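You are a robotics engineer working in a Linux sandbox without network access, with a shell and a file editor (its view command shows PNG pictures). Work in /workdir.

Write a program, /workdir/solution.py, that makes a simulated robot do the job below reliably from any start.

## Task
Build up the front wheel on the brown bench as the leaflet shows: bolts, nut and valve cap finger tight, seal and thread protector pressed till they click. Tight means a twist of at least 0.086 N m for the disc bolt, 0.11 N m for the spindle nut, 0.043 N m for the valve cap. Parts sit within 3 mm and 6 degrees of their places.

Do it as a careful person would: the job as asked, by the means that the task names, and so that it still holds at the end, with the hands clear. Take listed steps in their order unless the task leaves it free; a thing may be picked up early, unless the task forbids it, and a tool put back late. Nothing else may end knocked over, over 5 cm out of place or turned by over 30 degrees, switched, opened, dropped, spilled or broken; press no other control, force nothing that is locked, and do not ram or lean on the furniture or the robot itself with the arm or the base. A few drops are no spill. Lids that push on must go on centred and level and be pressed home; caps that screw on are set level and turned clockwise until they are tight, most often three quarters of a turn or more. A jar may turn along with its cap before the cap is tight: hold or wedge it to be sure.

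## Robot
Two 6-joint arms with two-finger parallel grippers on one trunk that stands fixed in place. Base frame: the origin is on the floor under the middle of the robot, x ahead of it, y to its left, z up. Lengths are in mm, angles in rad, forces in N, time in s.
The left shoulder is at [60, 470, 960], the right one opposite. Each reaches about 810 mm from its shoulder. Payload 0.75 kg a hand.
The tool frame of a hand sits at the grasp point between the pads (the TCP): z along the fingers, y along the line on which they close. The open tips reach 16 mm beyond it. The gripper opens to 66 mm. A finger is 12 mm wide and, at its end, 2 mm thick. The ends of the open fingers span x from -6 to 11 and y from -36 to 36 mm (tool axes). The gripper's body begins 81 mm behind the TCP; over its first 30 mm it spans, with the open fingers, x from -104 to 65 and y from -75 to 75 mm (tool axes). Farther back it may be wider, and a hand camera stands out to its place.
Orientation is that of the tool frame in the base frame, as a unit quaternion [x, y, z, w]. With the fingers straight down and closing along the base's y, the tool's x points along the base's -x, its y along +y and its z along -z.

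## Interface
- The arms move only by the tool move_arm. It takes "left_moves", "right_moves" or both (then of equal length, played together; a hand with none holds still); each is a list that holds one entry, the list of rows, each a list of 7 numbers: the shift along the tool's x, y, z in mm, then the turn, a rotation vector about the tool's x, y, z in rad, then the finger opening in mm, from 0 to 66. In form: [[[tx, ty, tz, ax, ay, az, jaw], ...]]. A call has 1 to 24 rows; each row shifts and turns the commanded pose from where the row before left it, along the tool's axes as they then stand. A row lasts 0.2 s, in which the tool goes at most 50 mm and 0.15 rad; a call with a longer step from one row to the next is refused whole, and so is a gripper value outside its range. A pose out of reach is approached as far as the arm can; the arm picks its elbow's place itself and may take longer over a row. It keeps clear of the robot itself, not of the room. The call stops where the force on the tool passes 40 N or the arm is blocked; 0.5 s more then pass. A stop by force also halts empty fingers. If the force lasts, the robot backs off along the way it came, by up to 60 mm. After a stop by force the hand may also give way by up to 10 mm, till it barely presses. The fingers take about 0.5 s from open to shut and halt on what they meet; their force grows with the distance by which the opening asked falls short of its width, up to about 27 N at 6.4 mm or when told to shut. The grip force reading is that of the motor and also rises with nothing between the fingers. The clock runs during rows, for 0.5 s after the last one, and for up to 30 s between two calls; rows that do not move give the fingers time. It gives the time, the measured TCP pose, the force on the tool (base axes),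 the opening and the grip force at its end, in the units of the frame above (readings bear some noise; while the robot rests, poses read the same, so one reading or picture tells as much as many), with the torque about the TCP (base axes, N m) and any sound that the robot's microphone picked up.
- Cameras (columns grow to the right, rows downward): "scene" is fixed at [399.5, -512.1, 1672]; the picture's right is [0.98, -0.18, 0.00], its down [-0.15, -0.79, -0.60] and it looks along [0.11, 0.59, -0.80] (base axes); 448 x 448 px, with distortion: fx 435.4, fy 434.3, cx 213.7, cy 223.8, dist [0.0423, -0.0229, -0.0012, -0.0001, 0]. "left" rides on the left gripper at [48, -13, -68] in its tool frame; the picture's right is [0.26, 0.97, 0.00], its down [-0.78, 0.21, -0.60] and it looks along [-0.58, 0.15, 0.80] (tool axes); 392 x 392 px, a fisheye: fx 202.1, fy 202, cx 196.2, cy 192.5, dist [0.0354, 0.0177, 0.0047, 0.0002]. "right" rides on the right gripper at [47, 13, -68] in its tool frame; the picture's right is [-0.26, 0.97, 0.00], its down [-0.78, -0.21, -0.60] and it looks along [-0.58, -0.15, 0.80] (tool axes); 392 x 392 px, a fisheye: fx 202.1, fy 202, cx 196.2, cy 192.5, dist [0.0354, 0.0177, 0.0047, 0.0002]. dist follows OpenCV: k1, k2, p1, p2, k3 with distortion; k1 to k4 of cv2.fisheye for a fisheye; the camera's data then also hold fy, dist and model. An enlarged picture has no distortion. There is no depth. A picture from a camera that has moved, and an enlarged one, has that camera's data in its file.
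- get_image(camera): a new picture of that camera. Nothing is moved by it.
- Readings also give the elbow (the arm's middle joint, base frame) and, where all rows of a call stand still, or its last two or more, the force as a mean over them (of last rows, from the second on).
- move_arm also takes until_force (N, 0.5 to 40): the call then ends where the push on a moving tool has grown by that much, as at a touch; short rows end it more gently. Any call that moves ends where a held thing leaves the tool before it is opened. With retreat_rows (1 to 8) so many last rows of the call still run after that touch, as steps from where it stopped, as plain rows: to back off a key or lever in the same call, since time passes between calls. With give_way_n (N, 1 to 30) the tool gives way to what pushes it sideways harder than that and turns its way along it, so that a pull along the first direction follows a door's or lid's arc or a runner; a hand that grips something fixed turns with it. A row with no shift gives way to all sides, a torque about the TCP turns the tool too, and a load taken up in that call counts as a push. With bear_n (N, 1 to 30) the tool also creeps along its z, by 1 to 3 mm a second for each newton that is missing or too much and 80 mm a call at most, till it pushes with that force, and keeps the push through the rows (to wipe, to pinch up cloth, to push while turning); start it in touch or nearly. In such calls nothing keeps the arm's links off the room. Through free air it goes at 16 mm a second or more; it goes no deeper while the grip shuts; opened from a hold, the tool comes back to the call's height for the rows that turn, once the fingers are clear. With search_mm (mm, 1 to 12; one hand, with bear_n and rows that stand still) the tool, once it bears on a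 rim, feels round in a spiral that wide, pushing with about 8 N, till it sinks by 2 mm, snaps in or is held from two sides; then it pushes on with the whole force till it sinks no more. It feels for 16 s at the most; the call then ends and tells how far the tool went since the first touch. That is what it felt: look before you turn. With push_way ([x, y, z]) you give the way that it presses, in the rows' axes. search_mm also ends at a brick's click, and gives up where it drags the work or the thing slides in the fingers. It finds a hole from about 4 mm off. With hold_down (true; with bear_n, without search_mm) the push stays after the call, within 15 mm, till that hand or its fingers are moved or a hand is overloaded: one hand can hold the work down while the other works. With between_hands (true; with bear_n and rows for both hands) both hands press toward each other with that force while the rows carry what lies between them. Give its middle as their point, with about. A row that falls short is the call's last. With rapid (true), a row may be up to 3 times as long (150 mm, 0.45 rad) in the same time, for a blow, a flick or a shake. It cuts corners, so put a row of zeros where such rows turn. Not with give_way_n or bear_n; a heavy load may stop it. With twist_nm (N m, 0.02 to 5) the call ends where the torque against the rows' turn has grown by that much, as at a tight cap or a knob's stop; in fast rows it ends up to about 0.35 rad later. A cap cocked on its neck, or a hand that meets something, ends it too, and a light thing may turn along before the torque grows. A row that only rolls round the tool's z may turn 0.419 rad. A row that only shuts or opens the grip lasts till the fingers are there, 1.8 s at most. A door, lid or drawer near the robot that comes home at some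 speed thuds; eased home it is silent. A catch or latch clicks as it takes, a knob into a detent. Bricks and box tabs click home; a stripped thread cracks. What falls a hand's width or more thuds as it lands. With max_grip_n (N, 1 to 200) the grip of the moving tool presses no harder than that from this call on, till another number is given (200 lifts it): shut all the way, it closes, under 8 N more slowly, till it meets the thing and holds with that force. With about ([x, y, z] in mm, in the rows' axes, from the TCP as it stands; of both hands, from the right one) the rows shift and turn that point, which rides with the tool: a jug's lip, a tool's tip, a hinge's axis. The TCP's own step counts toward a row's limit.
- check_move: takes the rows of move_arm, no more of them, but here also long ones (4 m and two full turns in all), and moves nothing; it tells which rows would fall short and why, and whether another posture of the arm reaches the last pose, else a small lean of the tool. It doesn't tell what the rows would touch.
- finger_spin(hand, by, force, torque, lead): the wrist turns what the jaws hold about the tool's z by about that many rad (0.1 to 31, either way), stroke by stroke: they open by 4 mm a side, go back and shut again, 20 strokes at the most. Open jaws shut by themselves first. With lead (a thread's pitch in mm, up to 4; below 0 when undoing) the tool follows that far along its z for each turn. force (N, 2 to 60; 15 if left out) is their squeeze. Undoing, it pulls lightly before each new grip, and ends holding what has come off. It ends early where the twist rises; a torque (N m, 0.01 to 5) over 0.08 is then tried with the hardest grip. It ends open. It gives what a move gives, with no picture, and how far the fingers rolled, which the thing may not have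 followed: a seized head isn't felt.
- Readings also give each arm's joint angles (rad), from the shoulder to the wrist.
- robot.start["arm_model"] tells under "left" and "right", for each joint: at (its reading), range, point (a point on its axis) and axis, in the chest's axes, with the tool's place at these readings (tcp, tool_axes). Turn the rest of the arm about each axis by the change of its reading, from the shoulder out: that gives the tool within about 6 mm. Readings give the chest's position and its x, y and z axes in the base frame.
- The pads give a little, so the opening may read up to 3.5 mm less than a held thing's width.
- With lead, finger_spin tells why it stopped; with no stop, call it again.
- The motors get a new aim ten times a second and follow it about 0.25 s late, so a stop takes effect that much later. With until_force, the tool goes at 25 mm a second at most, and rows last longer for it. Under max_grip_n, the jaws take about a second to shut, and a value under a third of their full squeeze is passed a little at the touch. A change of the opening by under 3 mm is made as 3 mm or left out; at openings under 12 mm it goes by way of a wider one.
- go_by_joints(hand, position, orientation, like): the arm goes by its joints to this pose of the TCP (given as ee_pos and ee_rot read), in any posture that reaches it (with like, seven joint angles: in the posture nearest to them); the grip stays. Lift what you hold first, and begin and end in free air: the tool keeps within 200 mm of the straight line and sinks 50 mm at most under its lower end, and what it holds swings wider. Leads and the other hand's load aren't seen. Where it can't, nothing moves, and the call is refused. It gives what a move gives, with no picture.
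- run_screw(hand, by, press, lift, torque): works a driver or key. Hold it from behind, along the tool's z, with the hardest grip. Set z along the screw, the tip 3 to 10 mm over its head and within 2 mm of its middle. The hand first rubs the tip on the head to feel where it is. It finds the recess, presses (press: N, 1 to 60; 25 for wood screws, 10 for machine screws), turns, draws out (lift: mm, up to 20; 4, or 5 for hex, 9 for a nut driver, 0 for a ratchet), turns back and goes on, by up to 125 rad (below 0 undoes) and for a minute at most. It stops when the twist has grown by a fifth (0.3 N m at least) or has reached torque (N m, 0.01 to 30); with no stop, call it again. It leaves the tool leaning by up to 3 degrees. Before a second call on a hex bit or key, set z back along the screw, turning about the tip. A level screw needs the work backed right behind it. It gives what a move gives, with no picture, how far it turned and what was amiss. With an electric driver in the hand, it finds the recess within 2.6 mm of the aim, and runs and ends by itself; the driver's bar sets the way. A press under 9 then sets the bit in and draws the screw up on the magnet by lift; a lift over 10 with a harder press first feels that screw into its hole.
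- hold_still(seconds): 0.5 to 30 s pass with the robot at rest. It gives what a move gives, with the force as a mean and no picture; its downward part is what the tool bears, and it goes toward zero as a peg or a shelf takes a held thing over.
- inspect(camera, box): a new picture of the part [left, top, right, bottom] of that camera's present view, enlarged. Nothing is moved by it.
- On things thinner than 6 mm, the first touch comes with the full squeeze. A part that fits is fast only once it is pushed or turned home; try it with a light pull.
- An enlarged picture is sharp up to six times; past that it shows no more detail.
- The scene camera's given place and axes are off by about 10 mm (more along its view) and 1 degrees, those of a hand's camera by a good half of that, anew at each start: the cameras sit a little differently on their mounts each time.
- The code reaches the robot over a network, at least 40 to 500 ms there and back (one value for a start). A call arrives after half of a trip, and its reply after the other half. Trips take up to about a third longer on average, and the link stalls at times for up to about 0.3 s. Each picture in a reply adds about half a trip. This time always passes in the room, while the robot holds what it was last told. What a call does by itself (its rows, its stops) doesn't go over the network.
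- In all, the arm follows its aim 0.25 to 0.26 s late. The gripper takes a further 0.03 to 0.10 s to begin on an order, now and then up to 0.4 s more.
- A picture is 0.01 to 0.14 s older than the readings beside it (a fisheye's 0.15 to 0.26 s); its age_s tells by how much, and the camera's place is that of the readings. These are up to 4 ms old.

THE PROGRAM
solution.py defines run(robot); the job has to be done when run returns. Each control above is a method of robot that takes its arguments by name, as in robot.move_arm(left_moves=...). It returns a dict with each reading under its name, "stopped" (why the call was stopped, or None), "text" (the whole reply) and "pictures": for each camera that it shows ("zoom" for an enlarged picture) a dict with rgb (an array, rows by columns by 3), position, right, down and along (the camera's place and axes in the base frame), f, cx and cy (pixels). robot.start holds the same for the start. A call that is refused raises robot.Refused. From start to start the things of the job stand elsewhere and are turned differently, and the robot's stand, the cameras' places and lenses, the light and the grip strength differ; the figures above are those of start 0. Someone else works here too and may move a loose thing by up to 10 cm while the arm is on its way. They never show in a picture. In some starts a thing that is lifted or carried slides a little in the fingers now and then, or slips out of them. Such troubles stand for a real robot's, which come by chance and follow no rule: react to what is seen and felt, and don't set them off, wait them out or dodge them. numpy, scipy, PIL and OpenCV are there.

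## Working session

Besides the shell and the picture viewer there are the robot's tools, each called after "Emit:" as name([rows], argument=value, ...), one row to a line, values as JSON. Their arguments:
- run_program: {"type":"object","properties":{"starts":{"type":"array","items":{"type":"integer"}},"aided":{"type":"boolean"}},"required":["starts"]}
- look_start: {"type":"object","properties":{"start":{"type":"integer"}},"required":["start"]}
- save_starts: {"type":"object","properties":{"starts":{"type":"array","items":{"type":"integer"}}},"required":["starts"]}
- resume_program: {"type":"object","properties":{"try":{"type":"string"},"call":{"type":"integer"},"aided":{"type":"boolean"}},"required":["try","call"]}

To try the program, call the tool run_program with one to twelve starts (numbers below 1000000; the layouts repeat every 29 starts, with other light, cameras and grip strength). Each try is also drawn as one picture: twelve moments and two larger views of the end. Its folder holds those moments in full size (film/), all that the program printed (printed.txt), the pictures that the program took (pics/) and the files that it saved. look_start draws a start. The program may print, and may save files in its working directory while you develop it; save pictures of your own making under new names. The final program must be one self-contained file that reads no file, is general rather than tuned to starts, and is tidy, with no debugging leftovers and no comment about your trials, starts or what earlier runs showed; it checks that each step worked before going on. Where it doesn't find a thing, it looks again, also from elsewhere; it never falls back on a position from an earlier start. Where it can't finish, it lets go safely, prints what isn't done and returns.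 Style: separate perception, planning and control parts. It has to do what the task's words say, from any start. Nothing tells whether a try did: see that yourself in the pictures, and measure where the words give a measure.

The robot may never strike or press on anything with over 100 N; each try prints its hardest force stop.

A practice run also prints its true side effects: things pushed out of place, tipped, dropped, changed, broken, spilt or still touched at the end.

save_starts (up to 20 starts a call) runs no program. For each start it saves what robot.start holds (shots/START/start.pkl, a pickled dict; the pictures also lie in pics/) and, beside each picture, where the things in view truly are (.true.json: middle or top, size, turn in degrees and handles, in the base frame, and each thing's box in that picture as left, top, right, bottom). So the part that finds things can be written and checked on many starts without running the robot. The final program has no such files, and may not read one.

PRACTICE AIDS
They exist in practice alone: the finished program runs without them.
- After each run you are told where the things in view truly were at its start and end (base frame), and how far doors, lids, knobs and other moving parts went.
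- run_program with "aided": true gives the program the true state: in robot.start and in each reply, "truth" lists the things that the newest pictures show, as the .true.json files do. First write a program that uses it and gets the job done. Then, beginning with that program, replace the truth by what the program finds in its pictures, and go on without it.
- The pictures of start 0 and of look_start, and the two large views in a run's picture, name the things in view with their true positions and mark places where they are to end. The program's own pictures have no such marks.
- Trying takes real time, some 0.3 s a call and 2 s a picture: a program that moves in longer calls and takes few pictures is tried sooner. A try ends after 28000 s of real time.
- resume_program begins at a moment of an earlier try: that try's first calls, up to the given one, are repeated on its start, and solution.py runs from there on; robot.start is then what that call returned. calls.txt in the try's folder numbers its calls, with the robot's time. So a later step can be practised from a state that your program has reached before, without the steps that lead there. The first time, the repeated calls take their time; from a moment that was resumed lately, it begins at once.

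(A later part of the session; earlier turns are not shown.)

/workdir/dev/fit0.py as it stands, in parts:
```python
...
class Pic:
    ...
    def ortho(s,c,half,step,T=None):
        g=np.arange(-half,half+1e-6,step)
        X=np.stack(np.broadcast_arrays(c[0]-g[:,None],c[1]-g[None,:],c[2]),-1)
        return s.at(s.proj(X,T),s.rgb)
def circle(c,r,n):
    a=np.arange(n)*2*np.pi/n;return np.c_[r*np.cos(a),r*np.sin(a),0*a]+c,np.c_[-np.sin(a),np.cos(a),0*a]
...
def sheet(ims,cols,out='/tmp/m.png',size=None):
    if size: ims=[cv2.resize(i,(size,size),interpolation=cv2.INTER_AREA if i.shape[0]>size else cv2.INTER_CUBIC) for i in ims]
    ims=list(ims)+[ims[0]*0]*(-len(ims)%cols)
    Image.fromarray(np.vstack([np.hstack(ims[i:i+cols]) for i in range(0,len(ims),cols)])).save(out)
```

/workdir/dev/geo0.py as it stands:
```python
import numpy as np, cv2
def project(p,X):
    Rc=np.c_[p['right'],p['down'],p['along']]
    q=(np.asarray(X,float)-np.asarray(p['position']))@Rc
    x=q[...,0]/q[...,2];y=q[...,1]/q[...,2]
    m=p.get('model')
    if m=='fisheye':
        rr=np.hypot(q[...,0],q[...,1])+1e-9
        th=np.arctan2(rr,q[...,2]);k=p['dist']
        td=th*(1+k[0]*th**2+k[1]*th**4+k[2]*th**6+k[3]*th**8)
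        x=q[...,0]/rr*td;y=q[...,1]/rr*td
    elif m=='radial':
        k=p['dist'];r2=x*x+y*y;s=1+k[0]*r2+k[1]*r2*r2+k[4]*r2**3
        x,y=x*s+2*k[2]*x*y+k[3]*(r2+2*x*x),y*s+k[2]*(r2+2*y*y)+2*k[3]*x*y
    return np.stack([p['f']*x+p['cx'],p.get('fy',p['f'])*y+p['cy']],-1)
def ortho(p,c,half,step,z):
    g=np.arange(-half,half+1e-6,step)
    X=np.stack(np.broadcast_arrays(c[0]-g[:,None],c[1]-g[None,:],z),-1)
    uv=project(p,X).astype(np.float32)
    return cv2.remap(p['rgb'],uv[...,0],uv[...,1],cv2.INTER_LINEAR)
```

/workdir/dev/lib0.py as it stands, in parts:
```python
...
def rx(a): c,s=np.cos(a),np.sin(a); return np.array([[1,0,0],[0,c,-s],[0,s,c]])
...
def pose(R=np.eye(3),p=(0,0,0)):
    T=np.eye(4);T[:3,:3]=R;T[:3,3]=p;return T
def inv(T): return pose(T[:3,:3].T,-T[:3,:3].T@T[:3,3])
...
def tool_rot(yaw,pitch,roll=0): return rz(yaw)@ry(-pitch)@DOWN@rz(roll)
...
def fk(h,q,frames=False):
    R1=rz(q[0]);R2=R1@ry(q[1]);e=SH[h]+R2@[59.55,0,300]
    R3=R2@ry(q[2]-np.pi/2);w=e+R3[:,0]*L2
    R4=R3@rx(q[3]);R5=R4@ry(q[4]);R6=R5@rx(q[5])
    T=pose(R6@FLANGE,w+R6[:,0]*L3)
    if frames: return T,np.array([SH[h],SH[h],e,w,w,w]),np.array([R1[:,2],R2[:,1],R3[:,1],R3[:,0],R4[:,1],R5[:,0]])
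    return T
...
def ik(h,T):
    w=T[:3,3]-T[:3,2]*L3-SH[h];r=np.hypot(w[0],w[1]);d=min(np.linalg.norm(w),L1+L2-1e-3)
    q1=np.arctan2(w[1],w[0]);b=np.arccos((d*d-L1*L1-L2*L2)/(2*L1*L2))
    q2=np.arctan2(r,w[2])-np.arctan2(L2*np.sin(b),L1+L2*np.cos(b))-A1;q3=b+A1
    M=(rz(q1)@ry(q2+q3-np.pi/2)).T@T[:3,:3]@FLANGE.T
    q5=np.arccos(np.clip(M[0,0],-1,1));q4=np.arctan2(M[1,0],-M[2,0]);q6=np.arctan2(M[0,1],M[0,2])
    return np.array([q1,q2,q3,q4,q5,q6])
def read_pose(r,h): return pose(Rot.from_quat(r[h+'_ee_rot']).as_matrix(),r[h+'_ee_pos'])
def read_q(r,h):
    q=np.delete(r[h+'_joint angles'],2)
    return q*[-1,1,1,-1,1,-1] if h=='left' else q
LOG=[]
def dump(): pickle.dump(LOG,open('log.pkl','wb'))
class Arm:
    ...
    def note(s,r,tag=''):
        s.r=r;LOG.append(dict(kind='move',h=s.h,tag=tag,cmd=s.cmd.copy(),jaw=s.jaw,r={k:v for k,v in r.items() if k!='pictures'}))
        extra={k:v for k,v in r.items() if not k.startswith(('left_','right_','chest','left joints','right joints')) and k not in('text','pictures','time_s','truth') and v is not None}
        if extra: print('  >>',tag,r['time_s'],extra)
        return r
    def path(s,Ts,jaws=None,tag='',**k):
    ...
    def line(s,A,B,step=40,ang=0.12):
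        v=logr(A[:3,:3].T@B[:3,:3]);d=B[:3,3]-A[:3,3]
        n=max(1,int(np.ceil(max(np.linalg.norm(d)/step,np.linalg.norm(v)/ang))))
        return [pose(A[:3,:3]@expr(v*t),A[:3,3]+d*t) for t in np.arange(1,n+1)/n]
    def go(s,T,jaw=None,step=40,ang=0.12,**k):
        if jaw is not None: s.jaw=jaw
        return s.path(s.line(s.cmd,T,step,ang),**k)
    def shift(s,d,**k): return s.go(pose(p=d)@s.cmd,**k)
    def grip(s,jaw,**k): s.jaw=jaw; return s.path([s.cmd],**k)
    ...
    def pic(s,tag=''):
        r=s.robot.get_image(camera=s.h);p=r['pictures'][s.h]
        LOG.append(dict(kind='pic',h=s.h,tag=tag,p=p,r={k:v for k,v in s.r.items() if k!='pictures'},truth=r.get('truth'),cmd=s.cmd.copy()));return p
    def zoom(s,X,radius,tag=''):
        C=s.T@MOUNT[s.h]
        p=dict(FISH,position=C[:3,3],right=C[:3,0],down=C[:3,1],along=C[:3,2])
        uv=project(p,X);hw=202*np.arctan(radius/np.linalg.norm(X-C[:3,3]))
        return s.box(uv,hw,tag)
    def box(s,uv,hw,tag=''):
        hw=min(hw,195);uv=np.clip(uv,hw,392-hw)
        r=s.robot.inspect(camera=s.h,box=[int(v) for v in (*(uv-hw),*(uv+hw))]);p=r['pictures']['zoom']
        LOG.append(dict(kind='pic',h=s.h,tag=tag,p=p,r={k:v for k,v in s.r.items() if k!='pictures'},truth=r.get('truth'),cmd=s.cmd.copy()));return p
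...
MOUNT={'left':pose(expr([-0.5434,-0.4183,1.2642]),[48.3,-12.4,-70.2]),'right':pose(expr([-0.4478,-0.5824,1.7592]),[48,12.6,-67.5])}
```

```bash
cd /workdir
python3 - <<'E'
import sys; sys.path.insert(0,'dev')
from fit0 import *
s=pickle.load(open('shots/7/start.pkl','rb'));p=s['pictures']['scene']
ims=[]
for z in (740,833):
    o=Pic(p).ortho([500,230,z],660,2)
    for k in range(-600,1200,100):
        r=int((500+660-k)/2);c=int((230+660-k)/2)
        cv2.line(o,(0,r),(12,r),(255,255,0));cv2.putText(o,str(k),(12,r+4),0,.35,(255,255,0));cv2.line(o,(c,0),(c,10),(255,0,0));cv2.putText(o,str(k),(c-12,20),0,.35,(255,0,0))
        for k2 in range(-600,1200,100): cv2.circle(o,(int((890-k2)/2),r),1,(0,255,255),-1)
    ims.append(o)
sheet(ims,2)
E
cat > solution.py <<'E'
import sys; sys.path.insert(0,'/workdir/dev')
from lib0 import *
import os
def run(robot):
    st=int(os.getcwd().split('start')[-1])
    L=Arm(robot,'left');R=Arm(robot,'right');sc=robot.start['pictures']['scene']
    hub=np.array({8:[555.,230,870],0:[705.,180,870]}[st]);rng=np.random.default_rng(1)
    tr={t['name']:np.array(t['centre']) for t in robot.start['truth']}
    def view(A,tgt,zr,dmax):
        while True:
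            yaw=rng.uniform(-1.5,1.5);pitch=rng.uniform(-0.4,0.7);side=rng.uniform(-.25,.25)
            p=tgt+[rng.uniform(-220,20),rng.uniform(-200,200),rng.uniform(*zr)]
            T=pose(tool_rot(yaw,pitch)@rx(side),p);C=T@MOUNT[A.h]
            v=inv(C)@[*tgt,1];q=ik(A.h,T)
            if q[2]>0.65 and 0<v[2]<dmax and abs(v[0]/v[2])<0.5 and -0.8<v[1]/v[2]<-0.15 and q[4]<2.1 and q[4]>0.4 and abs(q[5])<1.5 and p[0]>250 and (A.h=='left' or p[1]>-330): break
        A.go(T,tag='view');A.path([A.cmd],tag='rest')
    for i in range(14):
        view(L,hub,(90,170),300);L.zoom(hub,70,'hub')
    def fingers(A):
        for w in (66,40,20,0):
            A.grip(w);A.grip(w);A.box(np.array([196,190]),120,'fing');A.box(np.array([196,175]),45,'fingz')
        A.grip(66)
    L.go(pose(tool_rot(0,0),[hub[0]-230,hub[1]+290,980]));L.shift([0,0,-100]);fingers(L);L.shift([0,0,130])
    for k in range(3):
      for n in ['long distance tube','ball bearing','short collar','spindle washer','dust seal','disc bolt','spindle nut']:
        view(R,tr[n],(140,200),320);R.zoom(tr[n],50 if 'tube' in n else 42,n)
        if k==0: R.pic('wide')
    R.go(pose(tool_rot(0.3,0),[540,-280,940]));R.shift([0,0,-90]);fingers(R)
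    T=pose(tool_rot(-0.4,0.5),[560,230,1000]);L.go(T)
    q0=ik('left',T)
    for k in range(10):
        qa=q0+k*0.0005*np.array([1,1,1,2,2,2]);d=np.array([15,45,25,30,30,40])*1e-3
        L.path([fk('left',qa-d*a) for a in (1,1,.5,0,0)],tag='rep')
    for k in range(10):
        qa=q0+k*0.0005*np.array([1,1,1,2,2,2]);d=np.array([8,24,14,20,20,30])*1e-3
        L.path([fk('left',qa-d*a*(-1)**i) for i,a in enumerate(list(np.linspace(1,.2,12))+[0])],tag='dith')
    for k in range(10):
        qa=q0+k*0.0005*np.array([1,1,1,2,2,2]);d=np.array([15,45,25,30,30,40])*1e-3
        L.path([fk('left',qa-d*a) for a in (1,1,0,0)],tag='fast')
    dump()
E
```

```text
(no output)
```

View /tmp/m.png

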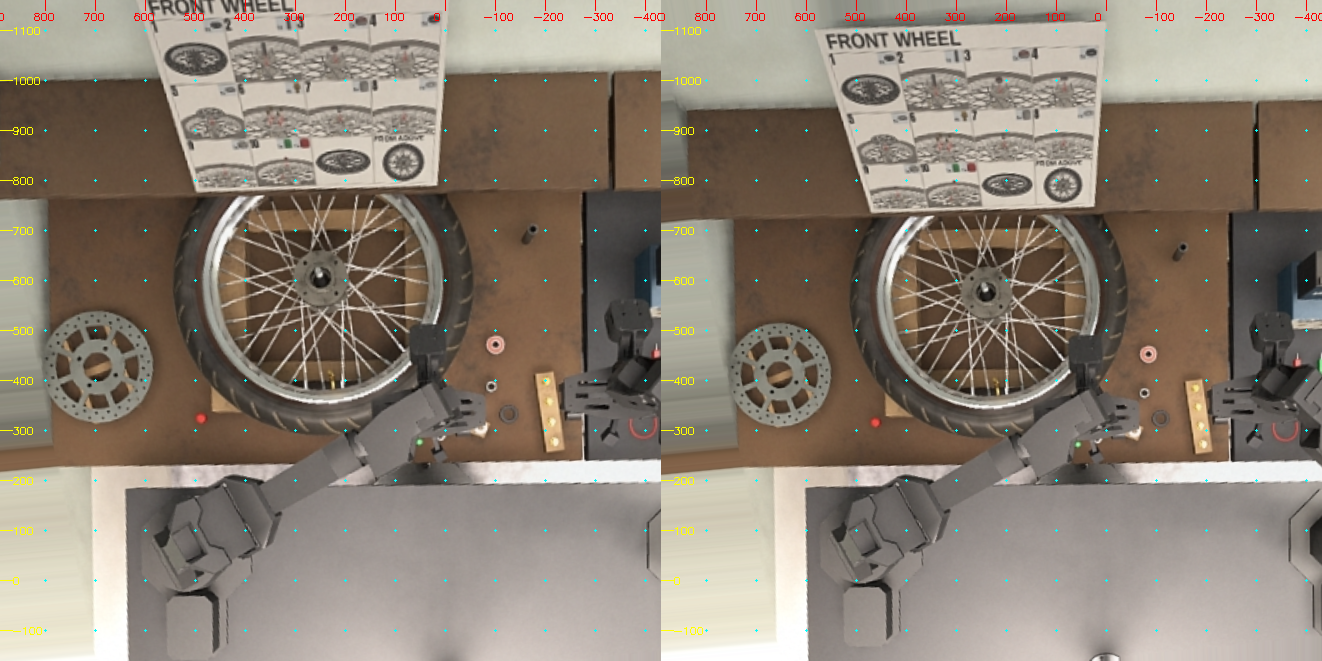

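Emit:
run_program(starts=[8,0], aided=true)

```text
start 8: the program ran to its end; ended at 225 s after 182 calls; force stops 0; side effects: none; picture: runs/006_start8/film.png
truly, at the start (base frame, mm): long distance tube middle [300.0, -269.0, 770.0], turned 74.0 degrees; ball bearing middle [439.0, -153.0, 746.0], turned 160.0 degrees; brake disc middle [373.0, 676.0, 758.0], turned -84.0 degrees; short collar middle [355.0, -80.0, 751.0], turned 10.0 degrees; spindle washer middle [302.0, -63.0, 755.0], turned -100.0 degrees; dust seal middle [308.0, -161.0, 744.0], turned -71.0 degrees; disc bolt middle [287.0, -224.0, 758.0], turned -89.0 degrees; disc bolt middle [327.0, -224.0, 758.0], turned -89.0 degrees; disc bolt middle [367.0, -223.0, 758.0], turned -89.0 degrees; disc bolt middle [407.0, -222.0, 758.0], turned -89.0 degrees; spindle nut middle [360.0, -39.0, 745.0], turned -104.0 degrees; thread protector middle [256.0, 509.0, 748.0], turned -107.0 degrees; valve cap middle [245.0, 95.0, 748.0], turned -94.0 degrees; washer peg middle [302.0, -63.0, 749.0], turned -100.0 degrees; bench wheel middle [555.0, 230.0, 826.0], turned -90.0 degrees; bolt block middle [347.0, -223.0, 750.0], turned -89.0 degrees
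truly, at the end (base frame, mm): long distance tube middle [300.0, -269.0, 770.0], turned 74.0 degrees; ball bearing middle [439.0, -153.0, 746.0], turned 160.0 degrees; brake disc middle [373.0, 676.0, 758.0], turned -84.0 degrees; short collar middle [355.0, -80.0, 751.0], turned 10.0 degrees; spindle washer middle [302.0, -63.0, 755.0], turned -100.0 degrees; dust seal middle [308.0, -161.0, 744.0], turned -71.0 degrees; disc bolt middle [287.0, -224.0, 758.0], turned -89.0 degrees; disc bolt middle [327.0, -224.0, 758.0], turned -89.0 degrees; disc bolt middle [367.0, -223.0, 758.0], turned -89.0 degrees; disc bolt middle [407.0, -222.0, 758.0], turned -89.0 degrees; spindle nut middle [360.0, -39.0, 745.0], turned -104.0 degrees; thread protector middle [256.0, 509.0, 748.0], turned -107.0 degrees; valve cap middle [245.0, 95.0, 748.0], turned -94.0 degrees; bench wheel middle [555.0, 230.0, 826.0], turned -90.0 degrees; red plug middle [426.0, -378.0, 746.0], turned -90.0 degrees; red plug middle [426.0, -424.0, 746.0], turned -90.0 degrees

start 0: the program ran to its end; ended at 241 s after 182 calls; force stops 0; side effects: none; picture: runs/006_start0/film.png
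truly, at the start (base frame, mm): long distance tube middle [605.0, -216.0, 770.0], turned 5.0 degrees; ball bearing middle [557.0, -161.0, 746.0], turned -123.0 degrees; brake disc middle [609.0, 601.0, 758.0], turned -96.0 degrees; short collar middle [415.0, -240.0, 751.0], turned -30.0 degrees; spindle washer middle [407.0, -109.0, 755.0], turned -89.0 degrees; dust seal middle [467.0, -157.0, 744.0], turned 0.0 degrees; disc bolt middle [477.0, -286.0, 758.0], turned -83.0 degrees; disc bolt middle [516.0, -282.0, 758.0], turned -83.0 degrees; disc bolt middle [556.0, -277.0, 758.0], turned -83.0 degrees; disc bolt middle [596.0, -273.0, 758.0], turned -83.0 degrees; spindle nut middle [413.0, -48.0, 745.0], turned -99.0 degrees; thread protector middle [409.0, 464.0, 748.0], turned -111.0 degrees; valve cap middle [412.0, -11.0, 748.0], turned -55.0 degrees; washer peg middle [407.0, -109.0, 749.0], turned -89.0 degrees; bolt block middle [536.0, -280.0, 750.0], turned -83.0 degrees; red lead middle [479.0, -450.0, 743.0]
truly, at the end (base frame, mm): long distance tube middle [605.0, -216.0, 770.0], turned 5.0 degrees; ball bearing middle [557.0, -161.0, 746.0], turned -123.0 degrees; brake disc middle [609.0, 601.0, 758.0], turned -96.0 degrees; short collar middle [415.0, -240.0, 751.0], turned -30.0 degrees; spindle washer middle [407.0, -109.0, 755.0], turned -89.0 degrees; dust seal middle [467.0, -157.0, 744.0], turned 0.0 degrees; disc bolt middle [477.0, -286.0, 758.0], turned -83.0 degrees; disc bolt middle [516.0, -282.0, 758.0], turned -83.0 degrees; disc bolt middle [556.0, -277.0, 758.0], turned -83.0 degrees; disc bolt middle [596.0, -273.0, 758.0], turned -83.0 degrees; spindle nut middle [413.0, -48.0, 745.0], turned -99.0 degrees; thread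 protector middle [409.0, 464.0, 748.0], turned -111.0 degrees; valve cap middle [412.0, -11.0, 748.0], turned -55.0 degrees; bolt block middle [536.0, -280.0, 750.0], turned -83.0 degrees; red plug middle [576.0, -428.0, 746.0], turned -90.0 degrees; red lead middle [479.0, -450.0, 743.0]
```

```bash
cd /workdir; python3 - <<'E'
import sys; sys.path.insert(0,'dev')
from fit0 import *
np.set_printoptions(precision=1)
ims=[];f=[]
for st in (8,0):
  L=pickle.load(open(f'runs/006_start{st}/log.pkl','rb'))
  for tag in ('rep','dith','fast'):
    H=[e for e in L if e['tag']==tag]
    E=np.array([np.r_[(ik('left',read_pose(e['r'],'left'))-ik('left',e['cmd']))*1000,e['r']['left_ee_pos']-e['cmd'][:3,3],e['r']['left_wrist_force']] for e in H])
    print(st,tag,E.mean(0),E.std(0))
  ims+=[e['p']['rgb'] for e in L if e['kind']=='pic' and e['h']=='right' and e['tag'] not in('wide','fing','fingz')][:14]
  f+=[e['p']['rgb'] for e in L if e['tag'] in('fing','fingz')]
sheet(ims,7,size=200)
sheet([f[i] for i in (0,5,7,8,13,15)],3,'/tmp/m2.png')
E
```

```text
8 rep [  4.4  -8.8   4.8 -17.9  -7.    2.6  -0.4  -0.3   3.6  -0.9   0.5   2.7] [1.7 2.6 5.8 2.  5.4 3.4 0.9 0.8 1.4 1.9 1.1 1. ]
8 dith [  6.3   4.    6.3 -18.1   1.5   8.5  -1.1   1.2  -4.9  -5.7   2.7  -1.7] [1.3 1.  3.9 2.  3.8 3.4 0.4 0.7 1.1 4.4 1.9 1.5]
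8 fast [  3.8  -3.3  -4.5 -19.   -2.2   2.2   0.7  -1.4   3.7  -0.3   0.1   3.1] [2.1 3.8 5.6 3.2 4.5 4.1 0.9 0.9 0.9 1.9 1.1 1. ]
0 rep [  3.7  -5.9  -4.  -23.4  -0.5   9.6  -0.1  -1.8   4.8  -0.1  -0.    3.2] [2.2 3.7 5.5 3.3 4.1 4.1 0.8 1.  1.7 0.7 0.6 0.7]
0 dith [  7.6   9.9   0.4 -20.7   5.5  15.7  -0.3   1.1  -6.2   0.8  -0.2  -0.4] [1.8 3.1 5.8 3.7 4.1 4.2 1.1 1.  2.7 4.6 2.3 2.6]
0 fast [  5.5  -5.3  -0.6 -21.7  -3.9  10.4   0.3  -0.6   3.4  -0.2   0.2   2.8] [1.7 4.6 8.3 2.5 4.7 4.  1.3 1.1 1.6 1.  0.8 0.8]
```

View /tmp/m.png

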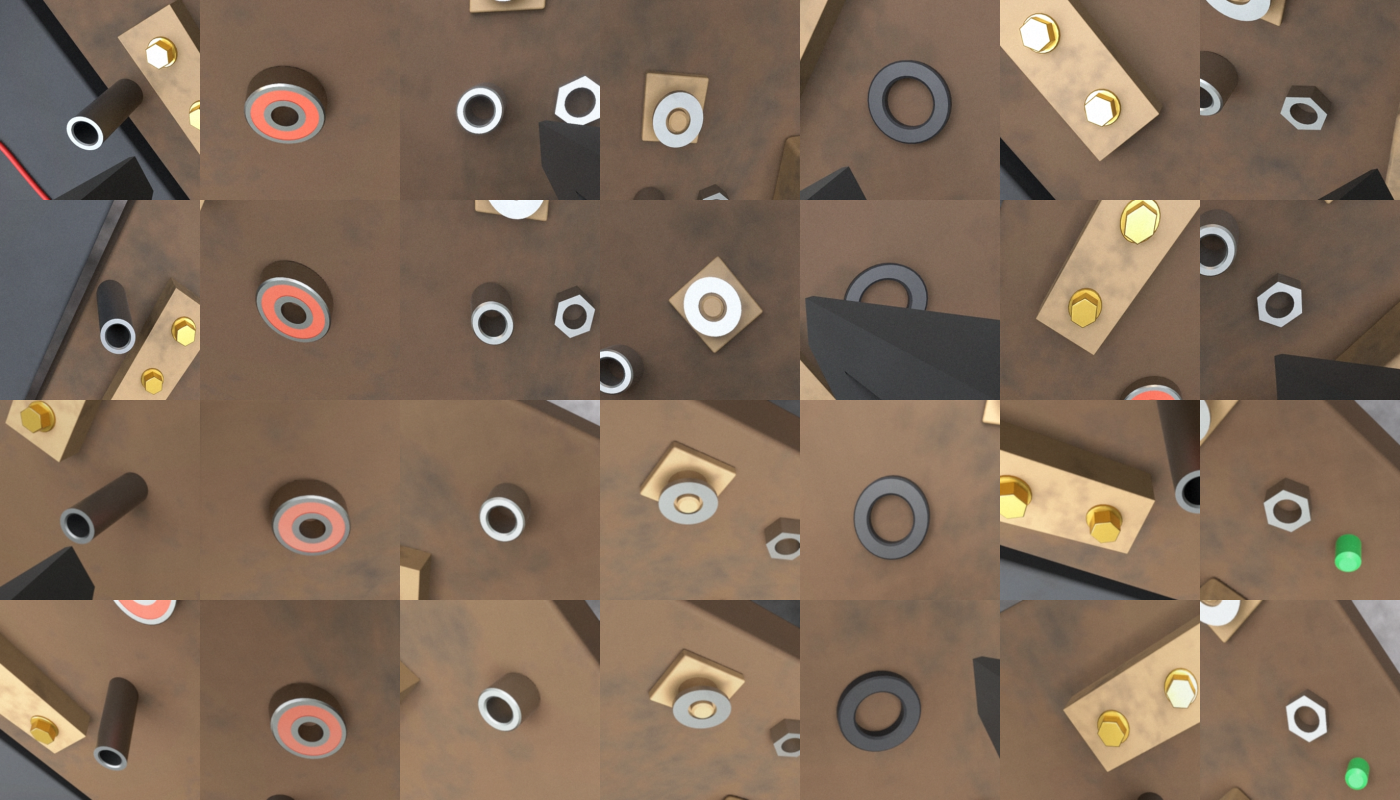

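View /tmp/m2.png

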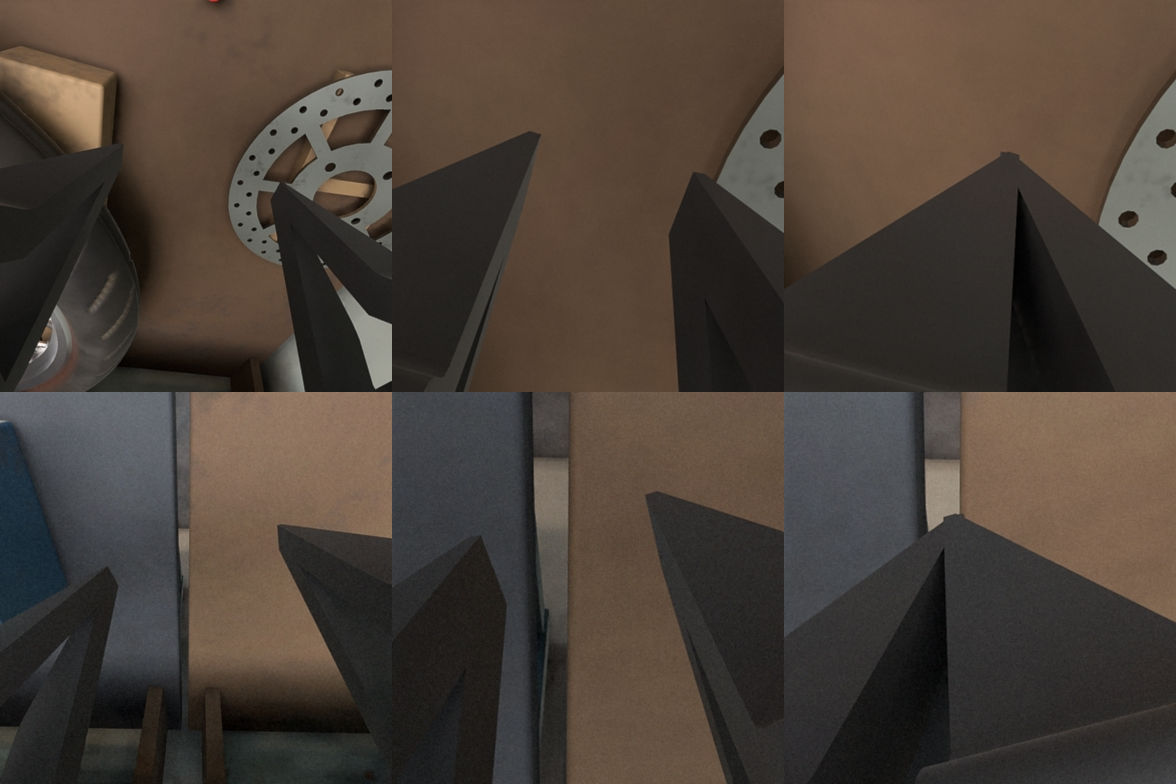

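```bash
cd /workdir; python3 - <<'E'
import sys; sys.path.insert(0,'dev')
from fit0 import *
np.set_printoptions(precision=0)
L=pickle.load(open(f'runs/006_start0/log.pkl','rb'))
for tag in ('rep','dith'):
    H=[e for e in L if e['tag']==tag];q0=ik('left',H[0]['cmd'])
    print(tag);print(np.array([(read_q(e['r'],'left')-q0)*1000 for e in H]).T)
L=pickle.load(open('runs/005_start22/log.pkl','rb'))
H=[e for e in L if e['tag']=='hyst'];q0=ik('left',H[0]['cmd'])
print(' '.join('%3d'%round((ik('left',e['cmd'])-q0)[0]*1000) for e in H))
for row in np.array([(read_q(e['r'],'left')-q0)*1000 for e in H]).T: print(' '.join('%3d'%round(v) for v in row))
V=[e for e in L if e['tag'] in('view','rest')]
print(np.array([(read_q(b['r'],'left')-read_q(a['r'],'left'))*1000 for a,b in zip(V[:-1],V[1:]) if b['tag']=='rest'])[:25].T)
print(np.array([(read_q(b['r'],'left')-ik('left',b['cmd']))*1000 for b in V if b['tag']=='rest'])[:30].T)
E
```

```text
rep
[[  5.   1.   1.   7.   5.   7.   5.  12.   7.   7.]
 [-12.  -7.  -3.  -2.  -7.  -2.  -0.  -0.   5.  -2.]
 [ -2.  -9.  -9.  -8.   5.  -4.  -2.   5.  -9.   5.]
 [-25. -20. -13. -20. -18. -24. -15. -17. -15. -11.]
 [  2.   7.   9.   5.   0.   7.   7.   2.  12.   5.]
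 [ 13.  10.   6.  15.  13.  19.   8.  22.  22.  13.]]
dith
[[ 10.   7.   7.   8.  12.  10.   8.  10.  12.  12.]
 [  5.  11.  12.  12.  14.  14.  14.  11.  19.  16.]
 [ -2.   1.  -9.   5.   6.   1.   8.  -1.   8.   1.]
 [-24. -17. -22. -15. -17. -15. -13. -11. -15. -17.]
 [  2.  10.  10.  10.   7.   9.  17.  19.  14.  10.]
 [ 19.  15.  22.  19.  20.  20.  20.  22.  27.  31.]]
  0   2   3   5   6   8   9  11  12  13  15  15  13  12  11   9   8   6   5   3   2   0  -2  -3  -4  -6  -8  -9 -11 -12 -14 -15 -15 -14 -12 -11  -9  -8  -6  -4  -3  -2   0   2   3   5   6   8   9  11  12  13  15
  1   1   1   1   3   5   7  10  10  12  12  12  12  12  12  12  12   8   7   5   5   3   1   0  -2  -4  -4  -7  -9  -9 -11 -12 -12 -12 -12 -11 -11  -9  -7  -7  -4  -4  -4   1   1   1   1   7  10  10  12  12  14
-10  -9  -5  -3   0   2   2   2   5   5   7   7  11  11  11  11  11  11  11  11  11  11  11  11  11  11  11  11  11   7   7   7   7   5   5   5   5   5   5   5   4   4   4   4   4   4   4   4   4   5   5   5   7
 15  15  15  15  15  15  15  15  17  19  20  20  20  20  20  19  19  13  12  12   5   5   5   5   5   5   5   5   3   1  -1  -2  -4  -4  -4  -4   1   3   3   3   3   3   3   5   5  10  10  10  12  12  17  19  20
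-11 -11 -11  -1  -1  -1   4   4  10  11  18  18  13  13  11   1   1  -1  -1  -6  -6 -15 -13 -18 -22 -22 -27 -29 -31 -34 -36 -41 -41 -41 -43 -37 -34 -32 -29 -27 -27 -17 -15 -15  -4  -3  -3  -1  -1   8   8  17  17
 -2  -2   5   5  10  14  16  16  23  23  23  23  28  23  21  21  21  21  10  10  10   9   2  -5 -10 -12 -12 -16 -17 -24 -24 -24 -24 -30 -30 -26 -26 -16 -16 -14 -14  -5  -3   2   5   5   5  14  16  19  19  19  28
  6  10  10  10  12  15  22  27  29  29  29  29  31  31  31  31  29  17  13  12  10   8   5   5   5  -8  -9 -11 -13 -13 -16 -27 -27 -20 -18 -18 -18  -6  -4  -4   1   1   1   8   8   8   8  22  26  26  27  27  31
[[  0.   0.   0.   0.   0.   0.   0.   0.   0.   0.   0.   0.   0.   0.   0.   0.   0.   0.   0.   0.   0.  -3.   0.   0.   0.]
 [  0.   2.   0.   0.   1.   0.   0.   2.  -2.   4.   0.   0.   2.   3.   0.   0.   1.   4.   0.   0.   2.   0.   7.   0.   2.]
 [  0.  -4.  -3.   7.   0.  -2.   0.  -5.   1.  -7.   0.   0.  -2.  -7.   0.  -5.   1.  -5.   0.  -1.   0.   0. -12.   2.   0.]
 [ -3.   3.  -2.  -1.  -1.   0.  -4.   0.  -4.  -1.   2.  -4.   7.  -1.   7.   2.   2.  -3.   3.   2.  -2.   3.  -1.   0.  -2.]
 [  0.   3.   2.  -3.   0.   4.   0.   3.  -4.   5.   0.   1.   2.   7.   0.   5.  -1.   2.  -3.   1.   0.   0.   6.   0.  -2.]
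 [  0.   0.   2.   0.   0.  -2.   7.  -1.   0.   0.  -2.   2.  -4.   2.  -3.   0.   0.   0.   0.   0.   2.  -5.   2.   3.   0.]]
[[  7.   1.   6.   4.   4.   4.   1.   5.   5.   6.   8.   4.   6.   5.   0.   5.   1.   2.   2.  -2.   5.   2.   7.   4.   1.   2.   3.   4.  -1.   5.]
 [  9.  -9.   1.  19.   1.  -9.   8.  -8.  16.  -5.   7.  -4. -11.  -6.   1.   5.  -9.  -8.  27. -13.  -9.   1.  -6.  17.  -9.  20.  -7. -11.  17.  -7.]
 [  6.   9.  -6.  -6.   1.   8.   5.   4.  -2.   9.   1.  13.  18.  19.   4.  28.   2.  10. -10.  16.  16.  12.  21.   2.   9.  -1.  15.  21.   1.  15.]
 [ -8.  -6. -13. -11. -12. -16.  -9. -10. -14. -11. -16. -21. -15. -17. -11. -13. -12. -10. -10.  -6.  -6.  -8. -15.  -7.  -8. -15.  -6. -10. -23. -19.]
 [ -7.  -5.   7.   8.   4.  -6.  -4.  -6.   1.  -3.  -4.   1. -14.  -5.  -5. -18.   0.  -3.   6. -14.  -8.  -9. -13.  -3.  -2.  -9. -10. -15.  -2.  -8.]
 [  6.   6.  -2.  11.   6.  11.   2.  13.   4.  -1.  15.  13.  12.  15.  10.   4.   9.   5.  -1.   3.   6.   5.   7.   1.   2.   9.   4.   5.  15.   9.]]
```

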